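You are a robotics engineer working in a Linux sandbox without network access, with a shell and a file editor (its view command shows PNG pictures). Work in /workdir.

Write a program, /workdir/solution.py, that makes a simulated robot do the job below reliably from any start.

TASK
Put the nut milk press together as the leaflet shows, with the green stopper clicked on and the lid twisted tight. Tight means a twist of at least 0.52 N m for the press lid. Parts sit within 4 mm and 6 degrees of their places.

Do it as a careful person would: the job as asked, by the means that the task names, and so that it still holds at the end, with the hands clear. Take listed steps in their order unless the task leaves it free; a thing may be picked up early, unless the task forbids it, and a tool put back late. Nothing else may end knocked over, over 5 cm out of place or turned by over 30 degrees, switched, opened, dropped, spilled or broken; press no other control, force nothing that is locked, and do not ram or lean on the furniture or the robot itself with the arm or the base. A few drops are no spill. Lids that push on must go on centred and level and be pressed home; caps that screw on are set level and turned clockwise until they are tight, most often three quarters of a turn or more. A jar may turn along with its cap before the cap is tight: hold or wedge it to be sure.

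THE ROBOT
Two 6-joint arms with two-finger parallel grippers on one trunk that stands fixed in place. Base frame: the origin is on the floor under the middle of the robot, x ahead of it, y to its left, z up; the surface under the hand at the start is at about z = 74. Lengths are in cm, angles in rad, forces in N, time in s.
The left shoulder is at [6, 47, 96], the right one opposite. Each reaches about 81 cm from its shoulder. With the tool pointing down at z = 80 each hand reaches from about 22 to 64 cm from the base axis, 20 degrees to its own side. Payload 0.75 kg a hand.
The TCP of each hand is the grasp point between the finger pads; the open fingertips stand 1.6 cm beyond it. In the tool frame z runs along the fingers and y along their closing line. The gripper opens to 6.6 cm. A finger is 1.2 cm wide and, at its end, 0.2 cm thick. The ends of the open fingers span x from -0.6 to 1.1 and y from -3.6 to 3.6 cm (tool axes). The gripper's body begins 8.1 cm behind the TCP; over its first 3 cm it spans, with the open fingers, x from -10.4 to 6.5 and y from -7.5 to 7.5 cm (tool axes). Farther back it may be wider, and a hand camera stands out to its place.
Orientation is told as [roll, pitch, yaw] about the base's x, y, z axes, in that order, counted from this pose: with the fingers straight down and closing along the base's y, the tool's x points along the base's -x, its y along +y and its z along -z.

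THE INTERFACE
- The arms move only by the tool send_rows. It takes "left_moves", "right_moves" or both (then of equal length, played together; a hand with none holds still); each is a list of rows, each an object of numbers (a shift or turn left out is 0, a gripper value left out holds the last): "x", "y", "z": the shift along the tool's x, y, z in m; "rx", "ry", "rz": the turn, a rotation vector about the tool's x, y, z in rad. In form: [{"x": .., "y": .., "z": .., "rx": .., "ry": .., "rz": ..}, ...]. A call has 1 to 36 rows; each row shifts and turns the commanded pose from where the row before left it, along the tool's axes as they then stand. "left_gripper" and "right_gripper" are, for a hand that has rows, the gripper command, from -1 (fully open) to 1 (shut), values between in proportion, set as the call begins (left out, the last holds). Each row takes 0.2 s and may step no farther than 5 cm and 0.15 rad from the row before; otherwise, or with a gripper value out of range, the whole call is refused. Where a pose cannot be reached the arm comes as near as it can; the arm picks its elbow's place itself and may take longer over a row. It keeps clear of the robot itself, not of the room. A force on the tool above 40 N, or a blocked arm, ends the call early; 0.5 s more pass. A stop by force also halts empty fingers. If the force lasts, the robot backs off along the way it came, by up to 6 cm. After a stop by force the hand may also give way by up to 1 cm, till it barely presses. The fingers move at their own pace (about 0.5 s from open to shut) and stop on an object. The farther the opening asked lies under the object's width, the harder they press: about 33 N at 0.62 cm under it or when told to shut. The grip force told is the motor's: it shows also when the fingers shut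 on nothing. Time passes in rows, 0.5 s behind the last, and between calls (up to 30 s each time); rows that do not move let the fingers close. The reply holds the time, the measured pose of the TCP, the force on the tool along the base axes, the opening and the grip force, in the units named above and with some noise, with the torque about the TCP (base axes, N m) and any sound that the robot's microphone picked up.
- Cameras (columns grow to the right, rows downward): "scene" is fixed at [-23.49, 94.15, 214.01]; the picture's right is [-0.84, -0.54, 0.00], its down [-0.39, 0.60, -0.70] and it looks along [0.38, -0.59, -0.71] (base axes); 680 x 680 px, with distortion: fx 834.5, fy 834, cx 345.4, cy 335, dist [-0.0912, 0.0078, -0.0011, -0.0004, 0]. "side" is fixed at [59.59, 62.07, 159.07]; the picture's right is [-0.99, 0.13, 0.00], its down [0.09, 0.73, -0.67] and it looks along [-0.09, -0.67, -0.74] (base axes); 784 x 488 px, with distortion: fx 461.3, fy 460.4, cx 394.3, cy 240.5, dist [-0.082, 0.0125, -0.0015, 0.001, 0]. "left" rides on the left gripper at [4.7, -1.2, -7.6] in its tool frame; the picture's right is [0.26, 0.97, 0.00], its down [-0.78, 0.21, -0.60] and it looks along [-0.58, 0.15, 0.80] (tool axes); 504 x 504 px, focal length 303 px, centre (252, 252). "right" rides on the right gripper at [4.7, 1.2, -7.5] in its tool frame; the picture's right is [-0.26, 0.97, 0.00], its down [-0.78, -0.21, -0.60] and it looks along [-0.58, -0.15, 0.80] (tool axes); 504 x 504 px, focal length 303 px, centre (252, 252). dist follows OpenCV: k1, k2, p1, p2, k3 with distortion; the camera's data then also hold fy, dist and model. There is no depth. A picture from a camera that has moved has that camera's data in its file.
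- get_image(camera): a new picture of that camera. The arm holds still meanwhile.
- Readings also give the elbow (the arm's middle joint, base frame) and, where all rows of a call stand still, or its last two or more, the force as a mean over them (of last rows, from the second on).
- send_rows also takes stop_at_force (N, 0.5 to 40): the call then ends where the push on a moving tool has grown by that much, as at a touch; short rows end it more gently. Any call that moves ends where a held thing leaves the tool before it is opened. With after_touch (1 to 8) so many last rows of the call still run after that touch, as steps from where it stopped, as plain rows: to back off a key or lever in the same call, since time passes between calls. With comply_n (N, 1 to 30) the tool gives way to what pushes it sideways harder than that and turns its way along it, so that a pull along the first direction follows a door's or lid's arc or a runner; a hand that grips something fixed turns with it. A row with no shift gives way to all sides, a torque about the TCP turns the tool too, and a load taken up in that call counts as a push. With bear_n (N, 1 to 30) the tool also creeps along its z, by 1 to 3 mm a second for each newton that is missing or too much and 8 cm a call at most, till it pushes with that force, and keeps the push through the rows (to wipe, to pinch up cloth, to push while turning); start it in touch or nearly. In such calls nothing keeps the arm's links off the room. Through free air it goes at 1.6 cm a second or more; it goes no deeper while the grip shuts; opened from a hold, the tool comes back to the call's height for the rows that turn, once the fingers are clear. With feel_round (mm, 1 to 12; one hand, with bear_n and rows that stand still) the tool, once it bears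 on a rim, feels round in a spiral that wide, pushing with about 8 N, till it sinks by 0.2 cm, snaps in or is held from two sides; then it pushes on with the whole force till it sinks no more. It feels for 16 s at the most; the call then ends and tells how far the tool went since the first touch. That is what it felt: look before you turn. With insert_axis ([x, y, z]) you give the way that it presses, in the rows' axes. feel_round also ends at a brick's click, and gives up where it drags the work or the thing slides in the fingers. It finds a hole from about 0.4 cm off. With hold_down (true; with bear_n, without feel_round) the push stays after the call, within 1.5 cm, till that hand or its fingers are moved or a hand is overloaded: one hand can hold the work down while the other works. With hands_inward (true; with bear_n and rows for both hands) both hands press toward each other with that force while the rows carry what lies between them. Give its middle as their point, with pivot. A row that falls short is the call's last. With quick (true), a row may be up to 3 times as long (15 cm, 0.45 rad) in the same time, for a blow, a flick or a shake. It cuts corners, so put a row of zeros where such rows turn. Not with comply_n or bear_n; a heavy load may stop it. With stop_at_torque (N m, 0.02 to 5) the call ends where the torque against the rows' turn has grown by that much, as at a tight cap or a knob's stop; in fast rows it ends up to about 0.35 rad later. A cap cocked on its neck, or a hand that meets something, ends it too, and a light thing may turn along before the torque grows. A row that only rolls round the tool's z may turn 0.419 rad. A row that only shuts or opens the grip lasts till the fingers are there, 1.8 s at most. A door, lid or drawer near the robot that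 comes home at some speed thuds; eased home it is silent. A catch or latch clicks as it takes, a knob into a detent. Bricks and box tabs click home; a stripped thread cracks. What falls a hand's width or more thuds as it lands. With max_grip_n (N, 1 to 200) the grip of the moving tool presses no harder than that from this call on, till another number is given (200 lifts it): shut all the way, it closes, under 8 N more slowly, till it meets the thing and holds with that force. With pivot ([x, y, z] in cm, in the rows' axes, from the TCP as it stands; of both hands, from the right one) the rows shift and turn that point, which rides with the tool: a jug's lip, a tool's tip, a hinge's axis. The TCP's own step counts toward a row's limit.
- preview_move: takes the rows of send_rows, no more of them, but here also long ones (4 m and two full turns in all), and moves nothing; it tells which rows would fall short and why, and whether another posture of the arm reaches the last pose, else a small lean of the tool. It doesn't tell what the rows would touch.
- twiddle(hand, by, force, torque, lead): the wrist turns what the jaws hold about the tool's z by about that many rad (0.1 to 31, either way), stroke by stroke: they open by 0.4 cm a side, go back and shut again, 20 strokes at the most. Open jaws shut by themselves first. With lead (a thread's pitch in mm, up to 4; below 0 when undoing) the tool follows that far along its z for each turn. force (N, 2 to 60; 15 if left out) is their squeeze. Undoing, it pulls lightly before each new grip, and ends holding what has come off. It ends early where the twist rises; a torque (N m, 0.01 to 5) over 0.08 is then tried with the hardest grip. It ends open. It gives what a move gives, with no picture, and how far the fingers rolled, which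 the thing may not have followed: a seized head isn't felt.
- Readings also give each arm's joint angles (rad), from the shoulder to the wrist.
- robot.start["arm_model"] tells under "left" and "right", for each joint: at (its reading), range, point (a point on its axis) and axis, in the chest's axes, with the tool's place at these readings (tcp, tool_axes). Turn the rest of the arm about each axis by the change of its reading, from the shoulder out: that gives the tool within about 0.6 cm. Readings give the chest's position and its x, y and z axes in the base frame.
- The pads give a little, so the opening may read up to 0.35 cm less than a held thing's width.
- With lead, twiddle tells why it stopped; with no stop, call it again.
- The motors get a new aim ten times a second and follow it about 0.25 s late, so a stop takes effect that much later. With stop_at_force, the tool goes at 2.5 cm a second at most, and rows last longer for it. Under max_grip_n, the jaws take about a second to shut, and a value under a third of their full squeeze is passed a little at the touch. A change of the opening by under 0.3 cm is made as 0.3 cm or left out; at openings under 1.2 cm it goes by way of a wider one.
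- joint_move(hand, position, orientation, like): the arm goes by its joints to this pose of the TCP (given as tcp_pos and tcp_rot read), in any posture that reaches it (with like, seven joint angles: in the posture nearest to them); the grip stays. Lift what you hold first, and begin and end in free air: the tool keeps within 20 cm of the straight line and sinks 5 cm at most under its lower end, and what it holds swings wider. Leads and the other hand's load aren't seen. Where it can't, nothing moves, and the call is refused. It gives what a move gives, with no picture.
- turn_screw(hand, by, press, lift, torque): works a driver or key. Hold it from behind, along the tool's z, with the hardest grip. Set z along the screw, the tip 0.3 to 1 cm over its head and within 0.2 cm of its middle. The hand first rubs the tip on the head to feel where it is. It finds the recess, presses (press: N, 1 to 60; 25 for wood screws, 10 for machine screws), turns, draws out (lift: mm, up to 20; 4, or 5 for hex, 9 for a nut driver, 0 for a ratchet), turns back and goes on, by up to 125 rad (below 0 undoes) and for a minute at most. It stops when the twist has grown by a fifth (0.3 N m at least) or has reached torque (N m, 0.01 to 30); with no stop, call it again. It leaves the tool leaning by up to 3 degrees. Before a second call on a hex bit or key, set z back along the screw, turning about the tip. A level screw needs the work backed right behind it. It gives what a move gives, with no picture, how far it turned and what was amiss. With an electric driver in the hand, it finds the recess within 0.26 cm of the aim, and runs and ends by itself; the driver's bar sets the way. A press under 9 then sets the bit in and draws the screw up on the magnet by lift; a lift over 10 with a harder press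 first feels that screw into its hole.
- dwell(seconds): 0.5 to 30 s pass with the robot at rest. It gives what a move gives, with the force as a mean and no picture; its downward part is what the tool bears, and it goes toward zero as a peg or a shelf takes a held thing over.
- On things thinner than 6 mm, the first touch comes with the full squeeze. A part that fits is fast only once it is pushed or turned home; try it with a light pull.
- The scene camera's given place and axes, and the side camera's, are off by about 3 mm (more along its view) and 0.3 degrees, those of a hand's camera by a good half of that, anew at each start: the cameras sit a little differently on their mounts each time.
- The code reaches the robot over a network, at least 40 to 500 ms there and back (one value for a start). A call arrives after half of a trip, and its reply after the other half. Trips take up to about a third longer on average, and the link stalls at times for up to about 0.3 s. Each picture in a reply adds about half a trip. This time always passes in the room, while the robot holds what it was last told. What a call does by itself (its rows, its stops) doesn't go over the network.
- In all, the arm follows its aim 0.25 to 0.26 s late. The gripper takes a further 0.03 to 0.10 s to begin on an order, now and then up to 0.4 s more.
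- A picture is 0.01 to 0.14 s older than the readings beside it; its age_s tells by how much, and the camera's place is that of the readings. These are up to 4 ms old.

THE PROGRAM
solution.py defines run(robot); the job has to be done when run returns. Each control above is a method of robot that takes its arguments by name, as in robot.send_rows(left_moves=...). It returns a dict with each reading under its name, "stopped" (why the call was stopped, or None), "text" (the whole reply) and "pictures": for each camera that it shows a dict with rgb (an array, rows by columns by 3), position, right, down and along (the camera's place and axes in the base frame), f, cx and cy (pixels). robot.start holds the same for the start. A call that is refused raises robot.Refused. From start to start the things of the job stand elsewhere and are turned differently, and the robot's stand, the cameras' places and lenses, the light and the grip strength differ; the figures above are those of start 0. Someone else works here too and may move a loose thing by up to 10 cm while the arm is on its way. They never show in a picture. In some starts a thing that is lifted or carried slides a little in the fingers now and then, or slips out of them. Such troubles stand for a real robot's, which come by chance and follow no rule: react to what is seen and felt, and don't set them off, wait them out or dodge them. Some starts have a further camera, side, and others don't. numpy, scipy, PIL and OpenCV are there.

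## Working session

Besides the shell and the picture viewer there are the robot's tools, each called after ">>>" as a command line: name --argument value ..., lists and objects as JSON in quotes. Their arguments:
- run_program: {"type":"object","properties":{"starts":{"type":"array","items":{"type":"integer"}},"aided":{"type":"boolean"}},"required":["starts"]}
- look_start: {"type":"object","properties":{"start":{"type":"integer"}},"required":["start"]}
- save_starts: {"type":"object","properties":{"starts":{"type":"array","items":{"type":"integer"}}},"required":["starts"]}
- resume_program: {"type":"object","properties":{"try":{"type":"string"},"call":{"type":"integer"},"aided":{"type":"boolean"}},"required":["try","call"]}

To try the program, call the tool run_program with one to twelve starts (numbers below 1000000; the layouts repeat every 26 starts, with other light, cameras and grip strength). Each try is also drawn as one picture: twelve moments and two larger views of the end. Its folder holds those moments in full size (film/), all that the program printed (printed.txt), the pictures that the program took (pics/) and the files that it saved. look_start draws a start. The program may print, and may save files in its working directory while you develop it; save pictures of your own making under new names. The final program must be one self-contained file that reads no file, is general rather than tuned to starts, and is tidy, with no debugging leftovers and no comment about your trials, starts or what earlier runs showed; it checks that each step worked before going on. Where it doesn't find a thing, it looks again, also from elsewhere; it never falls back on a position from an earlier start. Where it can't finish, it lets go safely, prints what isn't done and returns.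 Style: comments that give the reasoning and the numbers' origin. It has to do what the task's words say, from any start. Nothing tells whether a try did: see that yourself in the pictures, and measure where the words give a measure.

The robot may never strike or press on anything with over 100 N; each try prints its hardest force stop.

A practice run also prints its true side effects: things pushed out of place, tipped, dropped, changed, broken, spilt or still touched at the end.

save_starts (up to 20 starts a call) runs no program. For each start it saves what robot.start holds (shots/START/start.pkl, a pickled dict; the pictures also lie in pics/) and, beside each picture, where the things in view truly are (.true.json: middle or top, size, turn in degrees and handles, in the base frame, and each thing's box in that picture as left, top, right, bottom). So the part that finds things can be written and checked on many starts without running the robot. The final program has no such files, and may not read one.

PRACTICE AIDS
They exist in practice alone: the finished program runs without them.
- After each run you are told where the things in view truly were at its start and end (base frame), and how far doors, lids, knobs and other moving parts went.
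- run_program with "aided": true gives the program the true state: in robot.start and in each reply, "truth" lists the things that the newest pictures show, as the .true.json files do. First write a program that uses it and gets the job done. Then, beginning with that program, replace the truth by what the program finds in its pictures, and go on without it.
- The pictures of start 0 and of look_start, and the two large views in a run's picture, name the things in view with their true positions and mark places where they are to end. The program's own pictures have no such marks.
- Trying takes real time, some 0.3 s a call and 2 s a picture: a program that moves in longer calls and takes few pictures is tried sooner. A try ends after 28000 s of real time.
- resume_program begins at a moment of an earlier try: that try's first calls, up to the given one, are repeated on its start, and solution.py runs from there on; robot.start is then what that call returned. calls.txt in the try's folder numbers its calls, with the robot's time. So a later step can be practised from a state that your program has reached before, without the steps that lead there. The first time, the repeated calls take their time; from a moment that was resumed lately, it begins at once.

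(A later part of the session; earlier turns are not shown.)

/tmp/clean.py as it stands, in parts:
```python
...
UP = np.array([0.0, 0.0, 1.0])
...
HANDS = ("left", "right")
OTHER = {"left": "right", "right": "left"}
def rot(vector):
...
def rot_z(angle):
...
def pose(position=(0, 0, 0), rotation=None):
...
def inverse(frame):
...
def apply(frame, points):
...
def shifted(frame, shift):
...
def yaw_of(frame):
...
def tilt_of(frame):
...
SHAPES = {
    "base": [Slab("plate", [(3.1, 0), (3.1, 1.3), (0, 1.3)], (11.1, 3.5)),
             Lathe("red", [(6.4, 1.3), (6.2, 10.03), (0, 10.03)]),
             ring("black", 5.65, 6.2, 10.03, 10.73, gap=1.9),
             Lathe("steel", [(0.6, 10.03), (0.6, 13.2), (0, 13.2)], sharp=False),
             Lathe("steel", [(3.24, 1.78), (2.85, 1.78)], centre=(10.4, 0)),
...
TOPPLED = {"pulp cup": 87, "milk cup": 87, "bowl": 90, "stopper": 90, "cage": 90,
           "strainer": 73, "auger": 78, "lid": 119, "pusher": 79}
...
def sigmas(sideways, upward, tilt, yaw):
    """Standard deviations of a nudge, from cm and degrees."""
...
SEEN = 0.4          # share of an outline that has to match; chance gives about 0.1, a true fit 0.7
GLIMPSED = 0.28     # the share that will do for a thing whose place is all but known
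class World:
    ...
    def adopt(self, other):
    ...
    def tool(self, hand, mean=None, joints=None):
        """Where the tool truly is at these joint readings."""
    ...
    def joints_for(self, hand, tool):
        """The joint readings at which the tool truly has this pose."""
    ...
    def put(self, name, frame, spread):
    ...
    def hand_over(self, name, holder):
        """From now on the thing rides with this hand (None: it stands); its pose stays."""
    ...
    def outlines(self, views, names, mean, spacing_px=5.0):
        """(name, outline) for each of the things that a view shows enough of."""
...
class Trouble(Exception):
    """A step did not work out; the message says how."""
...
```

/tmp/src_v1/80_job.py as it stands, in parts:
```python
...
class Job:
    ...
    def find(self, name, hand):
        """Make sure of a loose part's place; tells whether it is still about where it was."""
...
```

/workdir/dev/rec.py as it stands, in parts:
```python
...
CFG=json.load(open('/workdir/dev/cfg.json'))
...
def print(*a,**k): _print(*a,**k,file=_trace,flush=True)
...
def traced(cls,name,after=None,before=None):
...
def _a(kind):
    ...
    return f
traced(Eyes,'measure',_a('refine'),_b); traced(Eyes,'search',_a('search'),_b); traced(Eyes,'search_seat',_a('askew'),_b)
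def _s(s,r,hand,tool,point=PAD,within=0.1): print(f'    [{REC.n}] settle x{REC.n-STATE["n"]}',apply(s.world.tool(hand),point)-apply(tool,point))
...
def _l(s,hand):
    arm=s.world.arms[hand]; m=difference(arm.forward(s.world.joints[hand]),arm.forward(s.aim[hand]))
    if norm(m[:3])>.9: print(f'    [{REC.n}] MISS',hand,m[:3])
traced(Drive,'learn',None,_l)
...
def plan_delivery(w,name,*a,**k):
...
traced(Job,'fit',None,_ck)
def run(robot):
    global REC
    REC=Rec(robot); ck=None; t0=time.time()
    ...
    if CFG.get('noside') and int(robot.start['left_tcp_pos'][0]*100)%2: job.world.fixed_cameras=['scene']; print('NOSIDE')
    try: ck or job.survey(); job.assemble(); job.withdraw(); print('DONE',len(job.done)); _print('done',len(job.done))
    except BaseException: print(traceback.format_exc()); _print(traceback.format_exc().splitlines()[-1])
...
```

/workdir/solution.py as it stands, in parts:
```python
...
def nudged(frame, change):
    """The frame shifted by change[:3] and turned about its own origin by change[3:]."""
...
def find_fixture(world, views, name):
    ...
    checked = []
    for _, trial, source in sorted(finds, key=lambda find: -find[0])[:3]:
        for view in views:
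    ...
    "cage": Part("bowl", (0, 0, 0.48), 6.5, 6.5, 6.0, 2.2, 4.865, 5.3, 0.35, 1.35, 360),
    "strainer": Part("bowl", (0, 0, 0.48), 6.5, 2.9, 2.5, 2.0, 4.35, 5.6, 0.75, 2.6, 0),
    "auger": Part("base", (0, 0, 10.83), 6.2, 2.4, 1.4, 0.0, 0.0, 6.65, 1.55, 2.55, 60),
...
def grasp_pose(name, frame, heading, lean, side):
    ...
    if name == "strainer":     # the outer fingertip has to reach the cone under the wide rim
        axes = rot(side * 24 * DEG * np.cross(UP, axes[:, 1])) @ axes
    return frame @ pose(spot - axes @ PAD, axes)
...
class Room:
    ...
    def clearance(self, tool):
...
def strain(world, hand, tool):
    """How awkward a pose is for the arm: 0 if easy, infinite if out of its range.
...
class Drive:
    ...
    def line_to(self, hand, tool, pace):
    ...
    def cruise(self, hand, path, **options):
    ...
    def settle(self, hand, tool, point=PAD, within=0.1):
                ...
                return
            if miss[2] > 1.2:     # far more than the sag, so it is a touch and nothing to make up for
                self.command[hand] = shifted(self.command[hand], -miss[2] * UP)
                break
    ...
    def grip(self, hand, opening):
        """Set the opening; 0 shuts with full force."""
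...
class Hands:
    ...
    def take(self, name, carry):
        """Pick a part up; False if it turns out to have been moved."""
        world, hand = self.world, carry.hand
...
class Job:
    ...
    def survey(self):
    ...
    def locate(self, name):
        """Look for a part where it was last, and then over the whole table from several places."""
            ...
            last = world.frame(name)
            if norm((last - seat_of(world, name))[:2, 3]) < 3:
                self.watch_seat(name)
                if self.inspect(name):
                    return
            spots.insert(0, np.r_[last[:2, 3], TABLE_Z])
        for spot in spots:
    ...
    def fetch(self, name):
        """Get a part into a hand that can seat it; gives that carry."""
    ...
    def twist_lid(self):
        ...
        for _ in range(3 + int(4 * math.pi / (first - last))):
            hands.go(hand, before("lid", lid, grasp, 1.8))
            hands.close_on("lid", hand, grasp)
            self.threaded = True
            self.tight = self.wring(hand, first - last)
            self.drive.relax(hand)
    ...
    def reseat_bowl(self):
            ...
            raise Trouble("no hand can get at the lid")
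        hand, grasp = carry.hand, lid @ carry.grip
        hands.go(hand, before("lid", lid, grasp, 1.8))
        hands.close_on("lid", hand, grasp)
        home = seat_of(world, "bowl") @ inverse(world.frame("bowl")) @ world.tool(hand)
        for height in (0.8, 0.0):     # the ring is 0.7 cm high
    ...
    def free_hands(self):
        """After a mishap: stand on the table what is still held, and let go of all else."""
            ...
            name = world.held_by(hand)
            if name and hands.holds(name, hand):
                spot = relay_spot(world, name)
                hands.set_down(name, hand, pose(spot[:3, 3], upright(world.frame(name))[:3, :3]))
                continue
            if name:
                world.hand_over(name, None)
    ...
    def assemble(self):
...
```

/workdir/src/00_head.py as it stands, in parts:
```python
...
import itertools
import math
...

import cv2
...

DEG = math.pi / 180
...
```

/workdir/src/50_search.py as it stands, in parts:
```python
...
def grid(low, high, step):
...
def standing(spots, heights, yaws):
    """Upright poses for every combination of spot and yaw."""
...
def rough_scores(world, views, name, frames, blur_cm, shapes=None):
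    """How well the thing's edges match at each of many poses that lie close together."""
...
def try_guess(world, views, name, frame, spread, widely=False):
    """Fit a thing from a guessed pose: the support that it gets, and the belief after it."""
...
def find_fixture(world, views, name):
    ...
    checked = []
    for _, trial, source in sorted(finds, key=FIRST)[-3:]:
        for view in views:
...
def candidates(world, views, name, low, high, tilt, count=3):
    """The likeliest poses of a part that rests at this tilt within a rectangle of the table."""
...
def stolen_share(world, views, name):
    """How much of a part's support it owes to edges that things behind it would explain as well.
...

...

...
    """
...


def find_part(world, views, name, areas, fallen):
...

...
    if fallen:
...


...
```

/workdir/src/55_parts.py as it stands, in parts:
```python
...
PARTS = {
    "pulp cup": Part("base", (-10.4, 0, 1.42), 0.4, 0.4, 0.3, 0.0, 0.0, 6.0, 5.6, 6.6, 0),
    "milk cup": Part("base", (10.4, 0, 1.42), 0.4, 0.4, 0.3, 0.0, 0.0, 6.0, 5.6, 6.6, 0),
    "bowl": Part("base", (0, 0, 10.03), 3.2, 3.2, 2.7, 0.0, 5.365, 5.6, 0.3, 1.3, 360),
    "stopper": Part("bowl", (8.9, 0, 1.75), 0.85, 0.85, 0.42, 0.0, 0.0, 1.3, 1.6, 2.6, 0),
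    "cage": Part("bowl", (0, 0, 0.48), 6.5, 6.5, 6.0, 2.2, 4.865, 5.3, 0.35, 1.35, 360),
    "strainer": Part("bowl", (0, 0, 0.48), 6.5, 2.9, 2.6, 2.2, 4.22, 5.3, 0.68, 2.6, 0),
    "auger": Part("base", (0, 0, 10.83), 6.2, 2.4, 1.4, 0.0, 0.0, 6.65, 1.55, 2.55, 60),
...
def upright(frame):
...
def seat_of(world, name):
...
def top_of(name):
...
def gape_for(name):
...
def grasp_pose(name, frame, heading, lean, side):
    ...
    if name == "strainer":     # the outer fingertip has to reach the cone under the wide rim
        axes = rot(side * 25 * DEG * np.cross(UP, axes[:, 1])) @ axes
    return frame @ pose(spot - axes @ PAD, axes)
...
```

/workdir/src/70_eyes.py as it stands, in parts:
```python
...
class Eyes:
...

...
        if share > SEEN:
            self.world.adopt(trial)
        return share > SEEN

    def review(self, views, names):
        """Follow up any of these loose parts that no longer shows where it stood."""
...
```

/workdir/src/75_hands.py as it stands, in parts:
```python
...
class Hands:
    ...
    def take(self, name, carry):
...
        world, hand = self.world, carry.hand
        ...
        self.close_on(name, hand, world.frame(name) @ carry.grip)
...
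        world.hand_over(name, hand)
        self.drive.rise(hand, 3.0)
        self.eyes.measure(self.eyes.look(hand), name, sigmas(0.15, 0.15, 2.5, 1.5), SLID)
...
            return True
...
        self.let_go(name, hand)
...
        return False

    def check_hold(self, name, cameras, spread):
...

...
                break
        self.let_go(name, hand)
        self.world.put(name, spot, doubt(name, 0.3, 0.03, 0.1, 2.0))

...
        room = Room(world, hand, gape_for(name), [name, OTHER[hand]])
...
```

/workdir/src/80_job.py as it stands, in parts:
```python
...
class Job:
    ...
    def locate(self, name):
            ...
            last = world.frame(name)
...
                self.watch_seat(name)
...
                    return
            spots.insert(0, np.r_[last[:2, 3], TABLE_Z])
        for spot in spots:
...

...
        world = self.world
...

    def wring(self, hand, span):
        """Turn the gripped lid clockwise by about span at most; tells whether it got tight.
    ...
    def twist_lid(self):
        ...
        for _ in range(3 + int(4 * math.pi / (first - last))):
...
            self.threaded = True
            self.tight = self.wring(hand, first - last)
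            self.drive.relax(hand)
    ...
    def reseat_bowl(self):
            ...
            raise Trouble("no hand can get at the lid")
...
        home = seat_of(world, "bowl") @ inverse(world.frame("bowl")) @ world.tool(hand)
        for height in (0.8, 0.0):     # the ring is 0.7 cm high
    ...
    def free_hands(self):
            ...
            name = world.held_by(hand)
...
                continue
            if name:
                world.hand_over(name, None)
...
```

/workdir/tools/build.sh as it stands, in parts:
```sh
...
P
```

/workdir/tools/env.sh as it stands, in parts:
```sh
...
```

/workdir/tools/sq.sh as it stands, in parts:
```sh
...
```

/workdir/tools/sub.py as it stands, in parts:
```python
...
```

```bash
cd /workdir; . tools/env.sh; python3 - <<'E'
from sub import sub
s=open('src/50_search.py').read()
a=s.index('def find_part')
s=s[:a]+'''def best_fit(world, views, name, frames, loosely):
    """Fit a part from each of these guessed poses: the best (support, belief).

    Loose fits match chance edges more easily, so they have to be clearly better.
    """
    spread = doubt(name, 0.5, 0.5, 6.0, 5.0) if loosely else doubt(name, 0.5, 0.03, 0.1, 5.0)
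    fits = [try_guess(world, views, name, frame, spread, loosely) for frame in frames]
    return max(((share - 0.08 * loosely - (stolen_share(trial, views, name) if share > SEEN else 0), trial)
                for share, trial in fits), key=FIRST)


def find_part(world, views, name, areas, fallen):
    """The best fit of a part in these areas; a fallen one may lie on its side or lean on an edge."""
    def guesses(tilt):
        return [frame for area in areas for frame in candidates(world, views, name, *area, tilt)]

    frames = guesses(0.0)
    results = [best_fit(world, views, name, frames, False)]
    if fallen:
        results.append(best_fit(world, views, name, frames + guesses(TOPPLED[name] * DEG), True))
    return max(results, key=FIRST)


def find_askew(world, views, name, seat, height):
    """The best fit of a part that has fallen onto its seat at any slant, and up to this high."""
    middles = seat[:3, 3] + grid((-3, -3, 1), (3, 3, height + top_of(name) / 2), 0.75).reshape(-1, 3)
    places, found = standing(middles[:, :2], middles[:, 2], [yaw_of(seat)]), []
    for tilt, toward in itertools.product(np.arange(12, 100, 12) * DEG, np.arange(0, 360, 15) * DEG):
        frames = places @ pose(rotation=rot(tilt * rot_z(toward)[:, 1])) @ pose(-top_of(name) / 2 * UP)
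        scores = rough_scores(world, views, name, frames, 0.4)
        found.append((scores.max(), frames[scores.argmax()]))
    return best_fit(world, views, name, [frame for _, frame in sorted(found, key=FIRST)[-5:]], True)
'''
open('src/50_search.py','w').write(s)
import re,glob
for f in glob.glob('src/*.py'):
    t=open(f).read(); u=re.sub(r'key=lambda (\w+): \1\[0\]\)','key=FIRST)',t)
    if u!=t: open(f,'w').write(u)
sub('50','sorted(finds, key=lambda find: -find[0])[:3]','sorted(finds, key=FIRST)[-3:]')
sub('00','import math\n','import math\nimport operator\n')
sub('00','DEG = math.pi / 180','DEG = math.pi / 180\nFIRST = operator.itemgetter(0)     # options are tuples that begin with their cost or merit')
sub('70','''    def review(self''','''    def search_seat(self, views, name):
        """Look for a part that lies askew on top of its seat; tells whether it was found."""
        share, trial = find_askew(self.world, views, name, seat_of(self.world, name), PARTS[name].clear + 1)
        if share > SEEN:
            self.world.adopt(trial)
        return share > SEEN

    def review(self''')
sub('80','''            if norm((last - seat_of(world, name))[:2, 3]) < 3:
                self.watch_seat(name)
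                if self.inspect(name):
                    return
''','''            if norm((last - seat_of(world, name))[:2, 3]) < 7:     # about the press's radius
                self.watch_seat(name)
                if self.inspect(name) or self.eyes.search_seat(self.eyes.look(*HANDS), name):
                    return
''')
sub('80','''            if name and hands.holds(name, hand):
                spot = relay_spot(world, name)
                hands.set_down(name, hand, pose(spot[:3, 3], upright(world.frame(name))[:3, :3]))
                continue
''','''            if name and world.openings[hand] > 0.12:     # fingers shut on nothing read 0
                hands.put_away(name, hand)
                continue
''')
sub('80','''            hands.go(hand, before("lid", lid, grasp, 1.8))
            hands.close_on("lid", hand, grasp)
            self.threaded = True
''','''            self.grasp_lid(hand, inverse(lid) @ grasp)
            self.threaded = True
''')
sub('80','''        hand, grasp = carry.hand, lid @ carry.grip
        hands.go(hand, before("lid", lid, grasp, 1.8))
        hands.close_on("lid", hand, grasp)
''','''        hand = carry.hand
        world.put("lid", lid, doubt("lid", 0.15, 0.2, 1.0, 0.0))
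        self.grasp_lid(hand, carry.grip)
''')
sub('80','''    def wring(self''','''    def grasp_lid(self, hand, grip):
        """The open fingers clear the chute by only 3 mm a side, so they take aim from right above it."""
        world = self.world
        self.hands.go(hand, before("lid", world.frame("lid"), world.frame("lid") @ grip, 2.5))
        self.eyes.measure(self.eyes.look(hand), "lid", doubt("lid", 0.1, 0.1, 0.3, 0.0))
        self.hands.close_on("lid", hand, world.frame("lid") @ grip)

    def wring(self''')
sub('75','''        world.hand_over(name, hand)
        self.drive.rise(hand, 3.0)
        self.eyes.measure(self.eyes.look(hand), name, sigmas(0.15, 0.15, 2.5, 1.5), SLID)
        return True
''','''        stood, grasp = world.frame(name), world.tool(hand)
        world.hand_over(name, hand)
        self.drive.rise(hand, 3.0)
        self.eyes.measure(self.eyes.look(hand), name, sigmas(0.15, 0.15, 2.5, 1.5), SLID)
        pad = apply(inverse(world.frame(name)) @ world.tool(hand), PAD)
        if pad[2] < top_of(name) - 0.25 and not tilt_of(stood) < 15 * DEG < tilt_of(world.frame(name)):
            return True
        # It hangs askew or by its very edge, and would not last the way.
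        self.drive.lower(hand, shifted(grasp, apply(stood, pad) - apply(grasp, PAD)))
        self.let_go(name, hand)
        world.put(name, stood, doubt(name, 0.5, 0.03, 0.1, 3.0))
        return False
''')
sub('75','"""Pick a part up; False if it turns out to have been moved."""','"""Pick a part up; False if it turns out to have been moved, or had to be put back."""')
s=open('src/75_hands.py').read()
a=s.index('    def set_down')
s=s[:a]+'''    def set_down(self, name, hand, spot, height=3.0):
        """Put a part on the table; if it does not show how it hangs, the table is felt for."""
        self.go(hand, self.tool_for(name, spot, height))
        if self.eyes.measure(self.eyes.look(hand), name, sigmas(0.2, 0.2, 2.0, 1.0), SLID) > GLIMPSED:
            height = 0.8
            self.hover(name, spot, height, 0.4)
        for stage in np.arange(0, height, 1.0)[::-1]:
            if self.drive.lower(hand, self.tool_for(name, spot, stage)) > 0.6:
                break
        self.let_go(name, hand)
        self.world.put(name, spot, doubt(name, 0.3, 0.03, 0.1, 2.0))

    def put_away(self, name, hand):
        """Set down a part that may hang any way: upright if the arm can manage that, else as it is."""
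        world, options = self.world, []
        frame, spot = world.frame(name), relay_spot(world, name)[:3, 3]
        room = Room(world, hand, gape_for(name), [name, OTHER[hand]])
        for (extra, attitude), yaw in itertools.product(((0, upright(frame)), (10, frame)), 2 * SWINGS):
            lowest = min((skin(shape) @ attitude[2, :3]).min() for shape in SHAPES[name])
            goal = pose(spot - lowest * UP, rot_z(yaw) @ attitude[:3, :3])
            options.append((extra + abs(yaw) + grasp_cost(world, hand, room, self.tool_for(name, goal), 7.0), goal))
        self.set_down(name, hand, min(options, key=FIRST)[1], 7.0)
'''
open('src/75_hands.py','w').write(s)
sub('55','6.5, 2.9, 2.5, 2.0, 4.35, 5.6, 0.75, 2.6, 0)','6.5, 2.9, 2.6, 2.2, 4.22, 5.3, 0.68, 2.6, 0)')
sub('55','side * 24 * DEG','side * 25 * DEG')
sub('dev/rec.py',"traced(Eyes,'search',_a('search'),_b)","traced(Eyes,'search',_a('search'),_b); traced(Eyes,'search_seat',_a('askew'),_b)")
E
grep -n "key=lambda" src/*.py | cut -c1-150
cat > /tmp/as.py <<'E'
from looks import *
D=loadrun('025_start113')
for i in (57,65):
    w,V,L=getlook(D,i); t=time.time()
    s,tr=find_askew(w,V,'strainer',seat_of(w,'strainer'),7.5); f=tr.frame('strainer')
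    print(s,apply(f,[0,0,3.2]),tilt_of(f)/DEG,time.time()-t)
w.adopt(tr); c,last=plan_delivery(w,'strainer',HANDS); print(c.cost,c.hand,(f@c.grip)[:3],w.joints_for(c.hand,f@c.grip)/DEG,tilt_of(c.goal))
tile([draw(v,[o for n,o in w.outlines([v],['strainer'],w.mean)],1) for v in V],2,'/tmp/o.png')
E
python3 /tmp/as.py
```

```text
src/50_search.py:159:        guide = name if known else min(FIXTURES[1:], key=lambda key: norm((world.frame(key) - place)[:3, 3]))
src/50_search.py:166:                  key=lambda spun: rough_scores(world, views, name, spun[None], 0.2)[0])
src/58_planning.py:159:                best = min(best, Carry(cost, hand, grip, goal), key=lambda carry: carry.cost)
src/58_planning.py:178:    carry, onward, last = min(options, key=lambda option: option[0].cost + option[1])
src/75_hands.py:26:        for hand in sorted(HANDS, key=lambda key: -abs(self.world.tool(key)[1, 3])):
src/80_job.py:300:        carry = min((plan_carry(world, hand, "lid", lid, lid, 3.0) for hand in HANDS), key=lambda each: each.cost)
src/80_job.py:316:        for hand in sorted(HANDS, key=lambda key: world.held_by(key) is not None):
0.39152542 [54.64 -2.25 92.43] 57.14438930839072 15.193720579147339
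0.38475138 [54.66 -2.18 92.41] 57.062211473314065 14.960150718688965Traceback (most recent call last):
  File "/tmp/as.py", line 7, in <module>
    w.adopt(tr); c,last=plan_delivery(w,'strainer',HANDS); print(c.cost,c.hand,(f@c.grip)[:3],w.joints_for(c.hand,f@c.grip)/DEG,tilt_of(c.goal))
                        ~~~~~~~~~~~~~^^^^^^^^^^^^^^^^^^^^
  File "/tmp/sol_8173.py", line 1384, in plan_delivery
    raise Trouble(f"no hand can get at the {name}")
off.Trouble: no hand can get at the strainer
```

```bash
cd /workdir; . tools/env.sh; cat > /tmp/as2.py <<'E'
from looks import *
D=loadrun(sys.argv[1]); names=list(PARTS)
for a,b in zip(names,names[1:]):
    idx=[k for k,L in enumerate(D['looks']) if L['name']==a and len(L['views'])==2 and L['kind']=='refine']
    nxt=[k for k,L in enumerate(D['looks']) if L['name']==b and L['kind']=='refine' and k>idx[0]][0]
    w,V,L=getlook(D,[k for k in idx if k<nxt][-1])
    s,tr=find_askew(w,V,b,seat_of(w,b),PARTS[b].clear+1); print(b,'%.2f'%s,end='; ',flush=True)
print()
E
python3 /tmp/as2.py 021_start12 > /tmp/a.txt & python3 /tmp/as2.py 021_start14 >/tmp/b.txt; wait; cat /tmp/a.txt /tmp/b.txt
```

```text
milk cup 0.19; bowl 0.19; stopper 0.29; cage 0.07; strainer 0.05; auger 0.29; lid 0.20; pusher 0.08; 
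milk cup 0.30; bowl 0.15; stopper 0.20; cage 0.10; strainer 0.05; auger 0.23; lid 0.10; pusher 0.17; 
```

```bash
cd /workdir; . tools/env.sh; python3 - <<'E'
from sub import sub
sub('80','''            if norm((last - seat_of(world, name))[:2, 3]) < 7:     # about the press's radius
                self.watch_seat(name)
                if self.inspect(name) or self.eyes.search_seat(self.eyes.look(*HANDS), name):
                    return
''','''            if norm((last - seat_of(world, name))[:2, 3]) < 3:
                self.watch_seat(name)
                if self.inspect(name):
                    return
''')
sub('80','''        raise Trouble(f"the {name} is nowhere to be seen")

    def watch_seat''','''        self.watch_seat(name)
        if not self.eyes.search_seat(self.eyes.look(*HANDS), name):
            raise Trouble(f"the {name} is nowhere to be seen")

    def watch_seat''')
sub('70','''        share, trial = find_part(self.world, views, name, areas, fallen)
        if share > least:
            self.world.adopt(trial)
        return share > least
''','''        return self.believe(*find_part(self.world, views, name, areas, fallen), least)
''')
sub('70','''        share, trial = find_askew(self.world, views, name, seat_of(self.world, name), PARTS[name].clear + 1)
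        if share > SEEN:
            self.world.adopt(trial)
        return share > SEEN
''','''        seat = seat_of(self.world, name)
        return self.believe(*find_askew(self.world, views, name, seat, PARTS[name].clear + 1), GLIMPSED + 0.05)
''')
sub('70','''    def search(self''','''    def believe(self, share, trial, least):
        if share > least:
            self.world.adopt(trial)
        return share > least

    def search(self''')
E
echo '{}' > dev/cfg.json; tools/build.sh solution.py dev/rec.py; tools/build.sh /tmp/clean.py; python3 tools/undefined.py /tmp/clean.py
```

```text
unused globals set()
unused methods []
```

>>> run_program --starts '[112,113,130,132,135,137]' --aided true

```text
start 112: the program ran to its end; ended at 864 s after 453 calls; force stops 0; side effects: none; picture: runs/026_start112/film.png
truly, at the start (base frame, cm): milk cup middle [43.3, -45.4, 78.2], turned -92.0 degrees; pulp cup middle [42.8, 31.3, 78.2], turned -87.0 degrees; press bowl middle [62.2, 23.7, 77.9], turned -87.0 degrees; wiper cage middle [46.3, 21.0, 77.4], turned -87.0 degrees; cone strainer middle [62.8, -31.6, 77.6], turned -92.0 degrees; auger middle [63.3, -45.1, 78.1], turned -92.0 degrees; pusher middle [53.4, -44.8, 77.7], turned -92.0 degrees; spout stopper middle [54.1, 13.8, 75.5], turned -87.0 degrees; press lid middle [49.3, -32.1, 77.8], turned -92.0 degrees; milk press fittings tray middle [54.1, -37.3, 74.5], turned -92.0 degrees
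truly, at the end (base frame, cm): milk cup middle [55.7, -17.4, 79.2], turned -32.0 degrees; pulp cup middle [55.5, 3.2, 79.2], turned -148.0 degrees; press bowl middle [55.5, -7.1, 87.5], turned -91.0 degrees; wiper cage middle [55.6, -7.2, 87.5], turned -91.0 degrees; cone strainer middle [55.5, -7.1, 87.7], turned -43.0 degrees; auger middle [55.5, -7.0, 88.6], turned -31.0 degrees; pusher middle [55.6, -7.1, 96.2], turned -2.0 degrees; spout stopper middle [55.4, -16.0, 86.9], turned -136.0 degrees; press lid middle [55.5, -7.1, 93.3], turned -147.0 degrees; milk press fittings tray middle [54.1, -37.3, 74.5], turned -92.0 degrees; milk press parts tray middle [53.7, 23.3, 74.5], turned -87.0 degrees; brown gift box lid flap middle [31.5, -68.9, 74.1], turned to 0.0 degrees (shut 90.0, open 0.0); milk press motor base middle [55.5, -7.0, 80.6], turned -90.0 degrees
truly, parts that move: brown gift box lid flap turns from 90 (shut) to 0 (open) degrees: 0 at the start, 0 to 0 on the way, 0 at the end; brown gift box right lid wing turns from 90 (shut) to 0 (open) degrees: 0 at the start, 0 to 0 on the way, 0 at the end; brown gift box lid turns from 90 (shut) to 0 (open) degrees: 0 at the start, 0 to 0 on the way, 0 at the end
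done 9

start 113: the program ran to its end; ended at 680 s after 424 calls; force stops 0; side effects: none; picture: runs/026_start113/film.png
truly, at the start (base frame, cm): milk cup middle [44.1, -44.7, 78.2], turned -79.0 degrees; pulp cup middle [40.9, 35.8, 78.2], turned -84.0 degrees; press bowl middle [60.7, 29.5, 77.9], turned -84.0 degrees; wiper cage middle [45.0, 25.7, 77.4], turned -84.0 degrees; cone strainer middle [60.0, -26.8, 77.6], turned -79.0 degrees; auger middle [63.6, -39.9, 78.1], turned -79.0 degrees; pusher middle [53.7, -41.8, 77.7], turned -79.0 degrees; spout stopper middle [53.3, 19.1, 75.5], turned -84.0 degrees; press lid middle [46.9, -30.4, 77.8], turned -79.0 degrees; milk press motor base middle [55.5, -2.0, 80.6], turned -90.0 degrees; milk press fittings tray middle [52.8, -34.3, 74.5], turned -79.0 degrees
truly, at the end (base frame, cm): milk cup middle [55.5, -12.1, 79.2], turned -4.0 degrees; pulp cup middle [55.5, 8.5, 79.2], turned -163.0 degrees; press bowl middle [55.5, -2.1, 87.5], turned -91.0 degrees; wiper cage middle [55.4, -2.0, 87.5], turned -89.0 degrees; cone strainer middle [55.5, -2.0, 87.7], turned -24.0 degrees; auger middle [55.5, -1.9, 88.6], turned -31.0 degrees; pusher middle [55.6, -2.0, 96.2], turned -20.0 degrees; spout stopper middle [55.3, -10.9, 86.9], turned -149.0 degrees; press lid middle [55.5, -2.1, 93.3], turned -134.0 degrees; milk press fittings tray middle [52.8, -34.3, 74.5], turned -79.0 degrees; milk press parts tray middle [52.3, 28.5, 74.5], turned -84.0 degrees; brown gift box lid flap middle [31.5, -63.9, 74.1], turned to 0.0 degrees (shut 90.0, open 0.0)
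truly, parts that move: brown gift box lid flap turns from 90 (shut) to 0 (open) degrees: 0 at the start, 0 to 0 on the way, 0 at the end; brown gift box lid turns from 90 (shut) to 0 (open) degrees: 0 at the start, 0 to 0 on the way, 0 at the end; brown gift box right lid wing turns from 90 (shut) to 0 (open) degrees: 0 at the start, 0 to 0 on the way, 0 at the end; brown gift box left lid wing turns from 90 (shut) to 0 (open) degrees: 0 at the start, 0 to 0 on the way, 0 at the end
done 9

start 130: the program ran to its end; ended at 710 s after 439 calls; force stops 0; side effects: none; picture: runs/026_start130/film.png
truly, at the start (base frame, cm): milk cup middle [43.5, -48.6, 78.2], turned -95.0 degrees; pulp cup middle [43.7, 31.5, 78.2], turned -89.0 degrees; press bowl middle [62.9, 23.3, 77.9], turned -89.0 degrees; wiper cage middle [46.9, 21.1, 77.4], turned -89.0 degrees; cone strainer middle [63.6, -35.7, 77.6], turned -95.0 degrees; auger middle [63.5, -49.3, 78.1], turned -95.0 degrees; pusher middle [53.6, -48.4, 77.7], turned -95.0 degrees; spout stopper middle [54.5, 13.7, 75.5], turned -89.0 degrees; press lid middle [50.1, -35.6, 77.8], turned -95.0 degrees; milk press motor base middle [55.5, -7.0, 80.6], turned -90.0 degrees; milk press fittings tray middle [54.7, -41.0, 74.5], turned -95.0 degrees; milk press parts tray middle [54.4, 23.2, 74.5], turned -89.0 degrees
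truly, at the end (base frame, cm): milk cup middle [55.7, -17.3, 79.2], turned -35.0 degrees; pulp cup middle [55.4, 3.5, 79.2], turned -74.0 degrees; press bowl middle [55.5, -7.1, 87.5], turned -91.0 degrees; wiper cage middle [55.4, -7.1, 87.5], turned -95.0 degrees; cone strainer middle [55.6, -7.1, 87.7], turned -23.0 degrees; auger middle [55.5, -7.0, 88.6], turned -33.0 degrees; pusher middle [55.5, -7.2, 96.2], turned -4.0 degrees; spout stopper middle [55.3, -16.0, 86.9], turned -134.0 degrees; press lid middle [55.5, -7.1, 93.3], turned -136.0 degrees; milk press fittings tray middle [54.7, -41.0, 74.5], turned -95.0 degrees; milk press parts tray middle [54.4, 23.2, 74.5], turned -89.0 degrees; brown gift box lid flap middle [31.5, -68.9, 74.1], turned to 0.0 degrees (shut 90.0, open 0.0); milk press motor base middle [55.5, -7.0, 80.6], turned -90.0 degrees
truly, parts that move: brown gift box lid flap turns from 90 (shut) to 0 (open) degrees: 0 at the start, 0 to 0 on the way, 0 at the end; brown gift box lid turns from 90 (shut) to 0 (open) degrees: 0 at the start, 0 to 0 on the way, 0 at the end; brown gift box right lid wing turns from 90 (shut) to 0 (open) degrees: 0 at the start, 0 to 0 on the way, 0 at the end; brown gift box left lid wing turns from 90 (shut) to 0 (open) degrees: 0 at the start, 0 to 0 on the way, 0 at the end
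done 9

start 132: the program ran to its end; ended at 885 s after 455 calls; force stops 0; side effects: none; picture: runs/026_start132/film.png
truly, at the start (base frame, cm): milk cup middle [44.0, -41.4, 78.2], turned -89.0 degrees; pulp cup middle [44.8, 37.9, 78.2], turned -93.0 degrees; press bowl middle [63.3, 28.3, 77.9], turned -93.0 degrees; wiper cage middle [47.2, 27.3, 77.4], turned -93.0 degrees; cone strainer middle [62.8, -26.6, 77.6], turned -89.0 degrees; auger middle [64.0, -40.0, 78.1], turned -89.0 degrees; pusher middle [54.0, -40.2, 77.7], turned -89.0 degrees; spout stopper middle [54.2, 19.3, 75.5], turned -93.0 degrees; press lid middle [49.3, -27.8, 77.8], turned -89.0 degrees; milk press motor base middle [55.5, -2.0, 80.6], turned -90.0 degrees; milk press fittings tray middle [54.4, -32.7, 74.5], turned -89.0 degrees; brown gift box lid flap middle [31.5, -63.9, 74.1], turned to 0.0 degrees (shut 90.0, open 0.0); milk press parts tray middle [54.8, 28.8, 74.5], turned -93.0 degrees; brown gift box right lid wing middle [41.5, -73.2, 74.1], turned to 0.0 degrees (shut 90.0, open 0.0)
truly, at the end (base frame, cm): milk cup middle [55.7, -12.3, 79.2], turned -60.0 degrees; pulp cup middle [55.6, 8.3, 79.2], turned -108.0 degrees; press bowl middle [55.5, -2.1, 87.5], turned -91.0 degrees; wiper cage middle [55.6, -2.0, 87.5], turned -91.0 degrees; cone strainer middle [55.5, -2.0, 87.7], turned -33.0 degrees; auger middle [55.5, -2.0, 88.6], turned -31.0 degrees; pusher middle [55.6, -2.1, 96.2], turned -88.0 degrees; spout stopper middle [55.4, -11.0, 86.9], turned -151.0 degrees; press lid middle [55.5, -2.1, 93.3], turned 143.0 degrees; milk press fittings tray middle [54.4, -32.7, 74.5], turned -89.0 degrees; milk press parts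 tray middle [54.8, 28.8, 74.5], turned -93.0 degrees; brown gift box lid flap middle [31.5, -63.9, 74.1], turned to 0.0 degrees (shut 90.0, open 0.0)
truly, parts that move: brown gift box lid flap turns from 90 (shut) to 0 (open) degrees: 0 at the start, 0 to 0 on the way, 0 at the end; brown gift box right lid wing turns from 90 (shut) to 0 (open) degrees: 0 at the start, 0 to 0 on the way, 0 at the end; brown gift box lid turns from 90 (shut) to 0 (open) degrees: 0 at the start, 0 to 0 on the way, 0 at the end; brown gift box left lid wing turns from 90 (shut) to 0 (open) degrees: 0 at the start, 0 to 0 on the way, 0 at the end
done 9

start 135: the program ran to its end; ended at 916 s after 514 calls; force stops 0; side effects: none; picture: runs/026_start135/film.png
truly, at the start (base frame, cm): milk cup middle [43.5, -33.0, 78.2], turned -88.0 degrees; pulp cup middle [42.3, 46.2, 78.2], turned -86.0 degrees; press bowl middle [61.9, 39.2, 77.9], turned -86.0 degrees; wiper cage middle [46.1, 36.0, 77.4], turned -86.0 degrees; cone strainer middle [62.0, -17.9, 77.6], turned -88.0 degrees; auger middle [63.4, -31.4, 78.1], turned -88.0 degrees; pusher middle [53.4, -31.7, 77.7], turned -88.0 degrees; spout stopper middle [54.2, 29.1, 75.5], turned -86.0 degrees; press lid middle [48.5, -19.4, 77.8], turned -88.0 degrees; milk press motor base middle [55.5, 8.0, 80.6], turned -90.0 degrees
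truly, at the end (base frame, cm): milk cup middle [55.7, -2.3, 79.2], turned -29.0 degrees; pulp cup middle [55.5, 18.5, 79.2], turned -146.0 degrees; press bowl middle [55.5, 8.1, 87.5], turned -91.0 degrees; wiper cage middle [55.4, 8.2, 87.5], turned -93.0 degrees; cone strainer middle [55.6, 8.2, 87.7], turned -73.0 degrees; auger middle [55.5, 8.1, 88.6], turned 29.0 degrees; pusher middle [55.5, 8.2, 96.2], turned 0.0 degrees; spout stopper middle [55.3, -0.8, 86.9], turned -176.0 degrees; press lid middle [55.5, 8.1, 93.3], turned -129.0 degrees; brown gift box lid flap middle [31.5, -53.9, 74.1], turned to 0.0 degrees (shut 90.0, open 0.0); milk press parts tray middle [53.4, 38.6, 74.5], turned -86.0 degrees; milk press fittings tray middle [53.7, -24.2, 74.5], turned -88.0 degrees; brown gift box lid middle [31.5, -63.5, 74.1], turned to 0.0 degrees (shut 90.0, open 0.0); brown gift box left lid wing middle [21.5, -63.2, 74.1], turned to 0.0 degrees (shut 90.0, open 0.0); brown gift box right lid wing middle [41.6, -63.2, 74.1], turned to 0.0 degrees (shut 90.0, open 0.0); milk press motor base middle [55.5, 8.0, 80.6], turned -90.0 degrees
truly, parts that move: brown gift box lid flap turns from 90 (shut) to 0 (open) degrees: 0 at the start, 0 to 0 on the way, 0 at the end; brown gift box lid turns from 90 (shut) to 0 (open) degrees: 0 at the start, 0 to 0 on the way, 0 at the end; brown gift box left lid wing turns from 90 (shut) to 0 (open) degrees: 0 at the start, 0 to 0 on the way, 0 at the end; brown gift box right lid wing turns from 90 (shut) to 0 (open) degrees: 0 at the start, 0 to 0 on the way, 0 at the end; brown gift box right back ear turns from 90 (shut) to 0 (open) degrees: 0 at the start, 0 to 0 on the way, 0 at the end
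done 9

start 137: the program ran to its end; ended at 671 s after 403 calls; force stops 0; side effects: none; picture: runs/026_start137/film.png
truly, at the start (base frame, cm): milk cup middle [43.8, -41.3, 78.2], turned -89.0 degrees; pulp cup middle [43.8, 36.8, 78.2], turned -92.0 degrees; press bowl middle [62.4, 27.6, 77.9], turned -92.0 degrees; wiper cage middle [46.3, 26.2, 77.4], turned -92.0 degrees; cone strainer middle [62.6, -26.5, 77.6], turned -89.0 degrees; auger middle [63.8, -40.0, 78.1], turned -89.0 degrees; pusher middle [53.8, -40.1, 77.7], turned -89.0 degrees; spout stopper middle [53.5, 18.4, 75.5], turned -92.0 degrees; press lid middle [49.1, -27.7, 77.8], turned -89.0 degrees; milk press motor base middle [55.5, -2.0, 80.6], turned -90.0 degrees; milk press fittings tray middle [54.2, -32.6, 74.5], turned -89.0 degrees; milk press parts tray middle [53.9, 27.9, 74.5], turned -92.0 degrees; brown gift box lid flap middle [31.5, -63.9, 74.1], turned to 0.0 degrees (shut 90.0, open 0.0)
truly, at the end (base frame, cm): milk cup middle [55.4, -12.4, 79.2], turned -58.0 degrees; pulp cup middle [55.5, 8.4, 79.2], turned -168.0 degrees; press bowl middle [55.5, -2.1, 87.5], turned -91.0 degrees; wiper cage middle [55.5, -2.2, 87.5], turned -91.0 degrees; cone strainer middle [55.6, -2.1, 87.7], turned -31.0 degrees; auger middle [55.6, -2.0, 88.6], turned -31.0 degrees; pusher middle [55.6, -2.0, 96.2], turned -89.0 degrees; spout stopper middle [55.3, -11.0, 86.9], turned -152.0 degrees; press lid middle [55.5, -2.1, 93.3], turned 141.0 degrees; milk press fittings tray middle [54.2, -32.6, 74.5], turned -89.0 degrees; milk press parts tray middle [53.9, 27.9, 74.5], turned -92.0 degrees; brown gift box lid flap middle [31.5, -63.9, 74.1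], turned to 0.0 degrees (shut 90.0, open 0.0)
truly, parts that move: brown gift box lid flap turns from 90 (shut) to 0 (open) degrees: 0 at the start, 0 to 0 on the way, 0 at the end; brown gift box lid turns from 90 (shut) to 0 (open) degrees: 0 at the start, 0 to 0 on the way, 0 at the end; brown gift box right lid wing turns from 90 (shut) to 0 (open) degrees: 0 at the start, 0 to 0 on the way, 0 at the end; brown gift box left lid wing turns from 90 (shut) to 0 (open) degrees: 0 at the start, 0 to 0 on the way, 0 at the end
done 9
```

```bash
cd /workdir; . tools/env.sh; tools/sum.sh 026; python3 tools/held.py 026; for d in runs/026_*; do sed -n '/== strainer/,/== auger/p' $d/trace.txt | grep -E "grip|lower" | tools/sq.sh | tr '\n' ' '; echo; done; for d in runs/026_*; do sed -n '/strokes/,/== pusher/p' $d/trace.txt | grep -E "refine lid" | sed -E 's/.*refine lid ([-0-9.]*).*/\1/' | tr '\n' ' '; echo -n '| '; done
```

```text
# runs/026_start112 call 453 t 864 cpu 133
 [48] MISS left [ 0.05 -0.15 1.19]  [199] MISS left [-0.01 -0.08 0.91]  [257] MISS right [0.07 0.18 0.98] T0.67 T0.65 T0.29 T0.28 T0.78 T0.88 

# runs/026_start113 call 424 t 680 cpu 129
 [166] MISS right [-0.01 -0. 0.95]  [169] MISS left [0.07 0.01 0.91]  [206] MISS left [-0.01 -0.05 0.92]  [295] MISS right [-0.12 0.04 0.9 ]  [299] MISS right [ 0.05 0.05 -1.26] T0.5 T0.9 

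# runs/026_start130 call 439 t 710 cpu 133
 [95] MISS left [ 0.27 -0.04 0.89]  [126] MISS right [0.15 0.05 0.97]  !! call 183 ['the right went: [0.08, -0.24, -0.01]']  [299] MISS right [ 0. -0.06 1.01] T0.27 T0.69 T0.75 T0.71 T0.41 T0.73 T0.83 

# runs/026_start132 call 455 t 885 cpu 164
 [95] MISS left [ 0.04 -0.04 1.22]  STUCK want [-47.68 51.16 38.07 23.86 63.22 -42.68] at [-47.64 50.63 36.95 23.54 64.04 -42.19] cmd [-47.6 48.1 Fitting the bowl: the left hand does not get to where it is needed.  !! call 207 ['the right went: [-0.2, -0.21, 0.01]']  [214] MISS right [ 0.45 -0.88 0.49]  [314] MISS right [0.06 0.04 0.99] T0.59 T0.99 

# runs/026_start135 call 514 t 916 cpu 143
T0.45 T0.62 T0.6 T0.66 T0.62 T0.5 T0.51 T0.86 

# runs/026_start137 call 403 t 671 cpu 122
 !! call 156 ['the right went: [-0.14, -0.25, 0.03]']  [162] MISS right [ 0.63 -0.88 0.23] T0.78 T0.77 T0.96 

pulp cup 6 median tilt 0.2 0/-0.1>2/-0.3
milk cup 6 median tilt 0.4 
bowl 9 median tilt 0.7 
stopper 12 median tilt 2.9 
cage 8 median tilt 0.6 
strainer 7 median tilt 1.9 6/0.2>6/0.2
auger 7 median tilt 0.5 0/0.3>0/0.3
lid 7 median tilt 0.2 
pusher 7 median tilt 0.3 
 [273] grip right .57 F 33.2  [284] lower [-.04 .07 .03] [.9 .9 .0] h 2.25 
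 [221] grip right .67 F 29.8  [234] lower [-. .04 -.07] [.6 1.3 .5] h 2.13 
 [264] grip right .64 F 33.6  [276] lower [ .05 -.07 .14] [-.4 .7 .8] h 2.35 
 [268] grip right .62 F 27.2  [280] lower [-.01 -.04 -.25] [.9 .3 1.6] h 1.95 
 [224] grip right .69 F 32.8  [230] lower [-. .01 .18] [.2 .2 1.7] h -10.34  [245] grip left .63 F 33.3  [260] lower [ .02 -.04 .03] [1.2 -1.1 .0] h 2.25 
 [218] grip right .65 F 33.0  [234] lower [ .04 -.03 .03] [.1 -.6 .9] h 2.22 
0.58 0.55 0.58 | 0.56 0.58 0.56 0.59 | 0.77 0.76 0.35 | 0.68 0.63 0.63 0.54 | 0.66 0.56 0.65 0.54 | 0.51 0.67 0.63 0.62 | 
```

```bash
cd /workdir; . tools/env.sh; grep -B3 -A3 "MISS" runs/026_start113/trace.txt | W=70 tools/sq.sh | tail -32; python3 tools/calls.py 026_start113 291 302; python3 tools/calls.py 026_start132 90 96;
```

```text
 [162] exert 18 [3.0 1.9 14.7] [-.01 .05 .08] 1.2 88.33
 !! call 163 ['heard: snap']
 [163] exert 22 [-3.1 -3.3 18.2] [ . .05 -.06] 2.9 88.35
 [166] MISS right [-.01 -. .95]
 [169] MISS left [.07 .01 .91]
 [174 L38] bowl .62 [ .09 -. -.02] tilt .2/0 yaw -90.2/-90.0 | [ .11 .
 SEAT bowl True [ .08 .1 -.04] true [55.6 -1.9 87.5]
 [176 L39] stopper .77 [ .08 -.06 -.07] tilt .4/0 | [ .09 . -.02] tilt
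--
 [202] lower [-.15 -.09 .37] [-4.4 4.8 -.9] h 4.78
 [203] lower [-.18 -.17 -.31] [1.5 -.2 .3] h 3.18
 [204] lower [-.1 -.21 .12] [.9 .3 1.8] h 2.30
 [206] MISS left [-.01 -.05 .92]
 [210 L45] cage .67 [ .09 . -.01] tilt .1/0 yaw -89.1/-89.0 | [ .08 -.
 SEAT cage True [ . -.06 .03] true [55.6 -2.0 87.5]
== strainer call 210 t 338 cpu 74
--
 [287] grip right 5.81 F 29.5
 [289 L60] lid .71 [ .04 -.07 .01] tilt .1/0 | 
 [293 L61] lid .49 [ .17 -.02 .04] tilt .7/1 | [.08 .04 . ] tilt .1/0 
 [295] MISS right [-.12 .04 .9 ]
 [296] settle x3 [-.13 .02 .14]
 [298 L62] lid .58 [ .15 -.03 -.03] tilt .4/0 | [.08 .04 .01] tilt .0/
 [299] MISS right [ .05 .05 -1.26]
 [303] settle x5 [-.11 -.04 .06]
 [304] lower [-.01 .01 .14] [1.2 .6 1.3] h .44
 [305] lower [-.01 .02 .15] [.5 -.2 2.5] h .15
291 l 5 [ 47.25  10.09 102.61] [ -1.9 -40.  -57. ] F [ 4.3 -3.   0.3] w 6.6
294 r 4 [ 54.98  -1.91 100.52] [ -2.5 -40.4  47.6] F [4.  3.6 1.1] w 5.81
295 r 5 [ 55.05  -1.94 100.76] [ -2.6 -40.6  47.8] F [0.6 0.6 0.6] w 5.81
296 r 5 [55.02 -1.99 99.99] [ -2.3 -40.3  47.4] F [1.2 2.  0.7] w 5.81
299 r 10 [55.21 -1.92 96.32] [ -2.4 -39.3  47.4] F [-5.4 -3.8  3.9] w 5.81
300 r 14 [55.42 -1.92 97.1 ] [ -2.  -39.7  47.1] F [2.  2.5 5.6] w 5.81
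301 r 13 [55.14 -2.06 97.02] [ -2.8 -39.2  47.9] F [2.6 2.4 1. ] w 5.81
302 r 13 [55.06 -1.89 97.74] [ -2.  -40.   47.4] F [ 0.1 -1.8 -0.5] w 5.81
90 l 4 [56.01  2.82 95.44] [  0.7 -36.2 -10.9] F [ 6.4 -7.6 -1.3] w 0.3
93 l 3 [55.99  2.91 94.42] [  0.8 -36.1 -10.9] F [ 5.  -4.9 -1.6] w 0.3
94 l 5 [55.89  2.92 94.43] [  0.8 -35.8 -10.9] F [ 6.  -6.7 -1.6] w 0.3
95 l 5 [56.02  2.79 95.61] [  0.1 -36.4 -10.5] F [ 3.1 -3.8 -0.4] w 0.3
96 r 1 [ 46.82 -13.21  97.79] [ -0.6 -40.3  57.3] F [-0.6  0.7 -0.1] w 6.56
```

```bash
cd /workdir; . tools/env.sh; python3 - <<'E'
from sub import sub
sub('60','''            if miss[2] > 1.2:     # far more than the sag, so it is a touch and nothing to make up for
''','''            if miss[2] > 0.8 and self.reply[hand + "_force"][2] > 8:     # a touch: friction reads less
''')
sub('dev/rec.py','''def run(robot):
''','''def topple(job,names,seed):
    rng=np.random.default_rng(seed); w=job.world
    for name in names:
        print('== topple',name,REC.n)
        try:
            for k in range(3):
                c,_=plan_delivery(w,name,HANDS)
                if job.hands.take(name,c): break
            h=c.hand; job.drive.rise(h,7.0); f=w.frame(name); room=Room(w,h,w.openings[h])
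            for k in range(200):
                t=job.hands.tool_for(name,nudged(f,np.r_[0,0,1,rot_z(rng.uniform(0,6.28))[:,0]*CFG.get('tilt',35)*DEG]))
                if strain(w,h,t)<3 and room.clearance(t)>1: break
            job.drive.cruise(h,job.drive.line_to(h,t,1.5)); job.drive.grip(h,6.6); job.drive.grip(h,6.6); job.drive.grip(h,0)
        except Trouble as e: print('Fitting(topple)',e)
        for k in range(3):
            try:
                job.free_hands(); job.locate(name); print('LIES',name,REC.truth[name]['centre'],REC.truth[name]['tilt'],w.frame(name)[:3,2])
                c=job.fetch(name); print('GOT',name); job.free_hands(); break
            except Trouble as e: print('Fitting',name,e)
def run(robot):
''')
sub('dev/rec.py','''    try: ck or job.survey(); job.assemble();''','''    if CFG.get('topple'):
        seed=int(robot.start['left_tcp_pos'][0]*100); job.assemble=lambda: topple(job,CFG['topple'][seed%len(CFG['topple'])],seed)
    try: ck or job.survey(); job.assemble();''')
sub('dev/rec.py','if norm(m[:3])>.9:','if norm(m[:3])>1.4:')
E
echo '{"topple":[["strainer","pulp cup","auger"],["milk cup","stopper","pusher"]]}' > dev/cfg.json; tools/build.sh solution.py dev/rec.py; python3 - <<'E'
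import pickle,glob
for f in sorted(glob.glob('/workdir/runs/026_*/log.pkl')): print(f[-20:-8],int(pickle.load(open(f,'rb'))['start']['left_tcp_pos'][0]*100)%6,end='; ')
E
```

```text
026_start112 1; 026_start113 2; 026_start130 5; 026_start132 4; 026_start135 1; 026_start137 3; 
```

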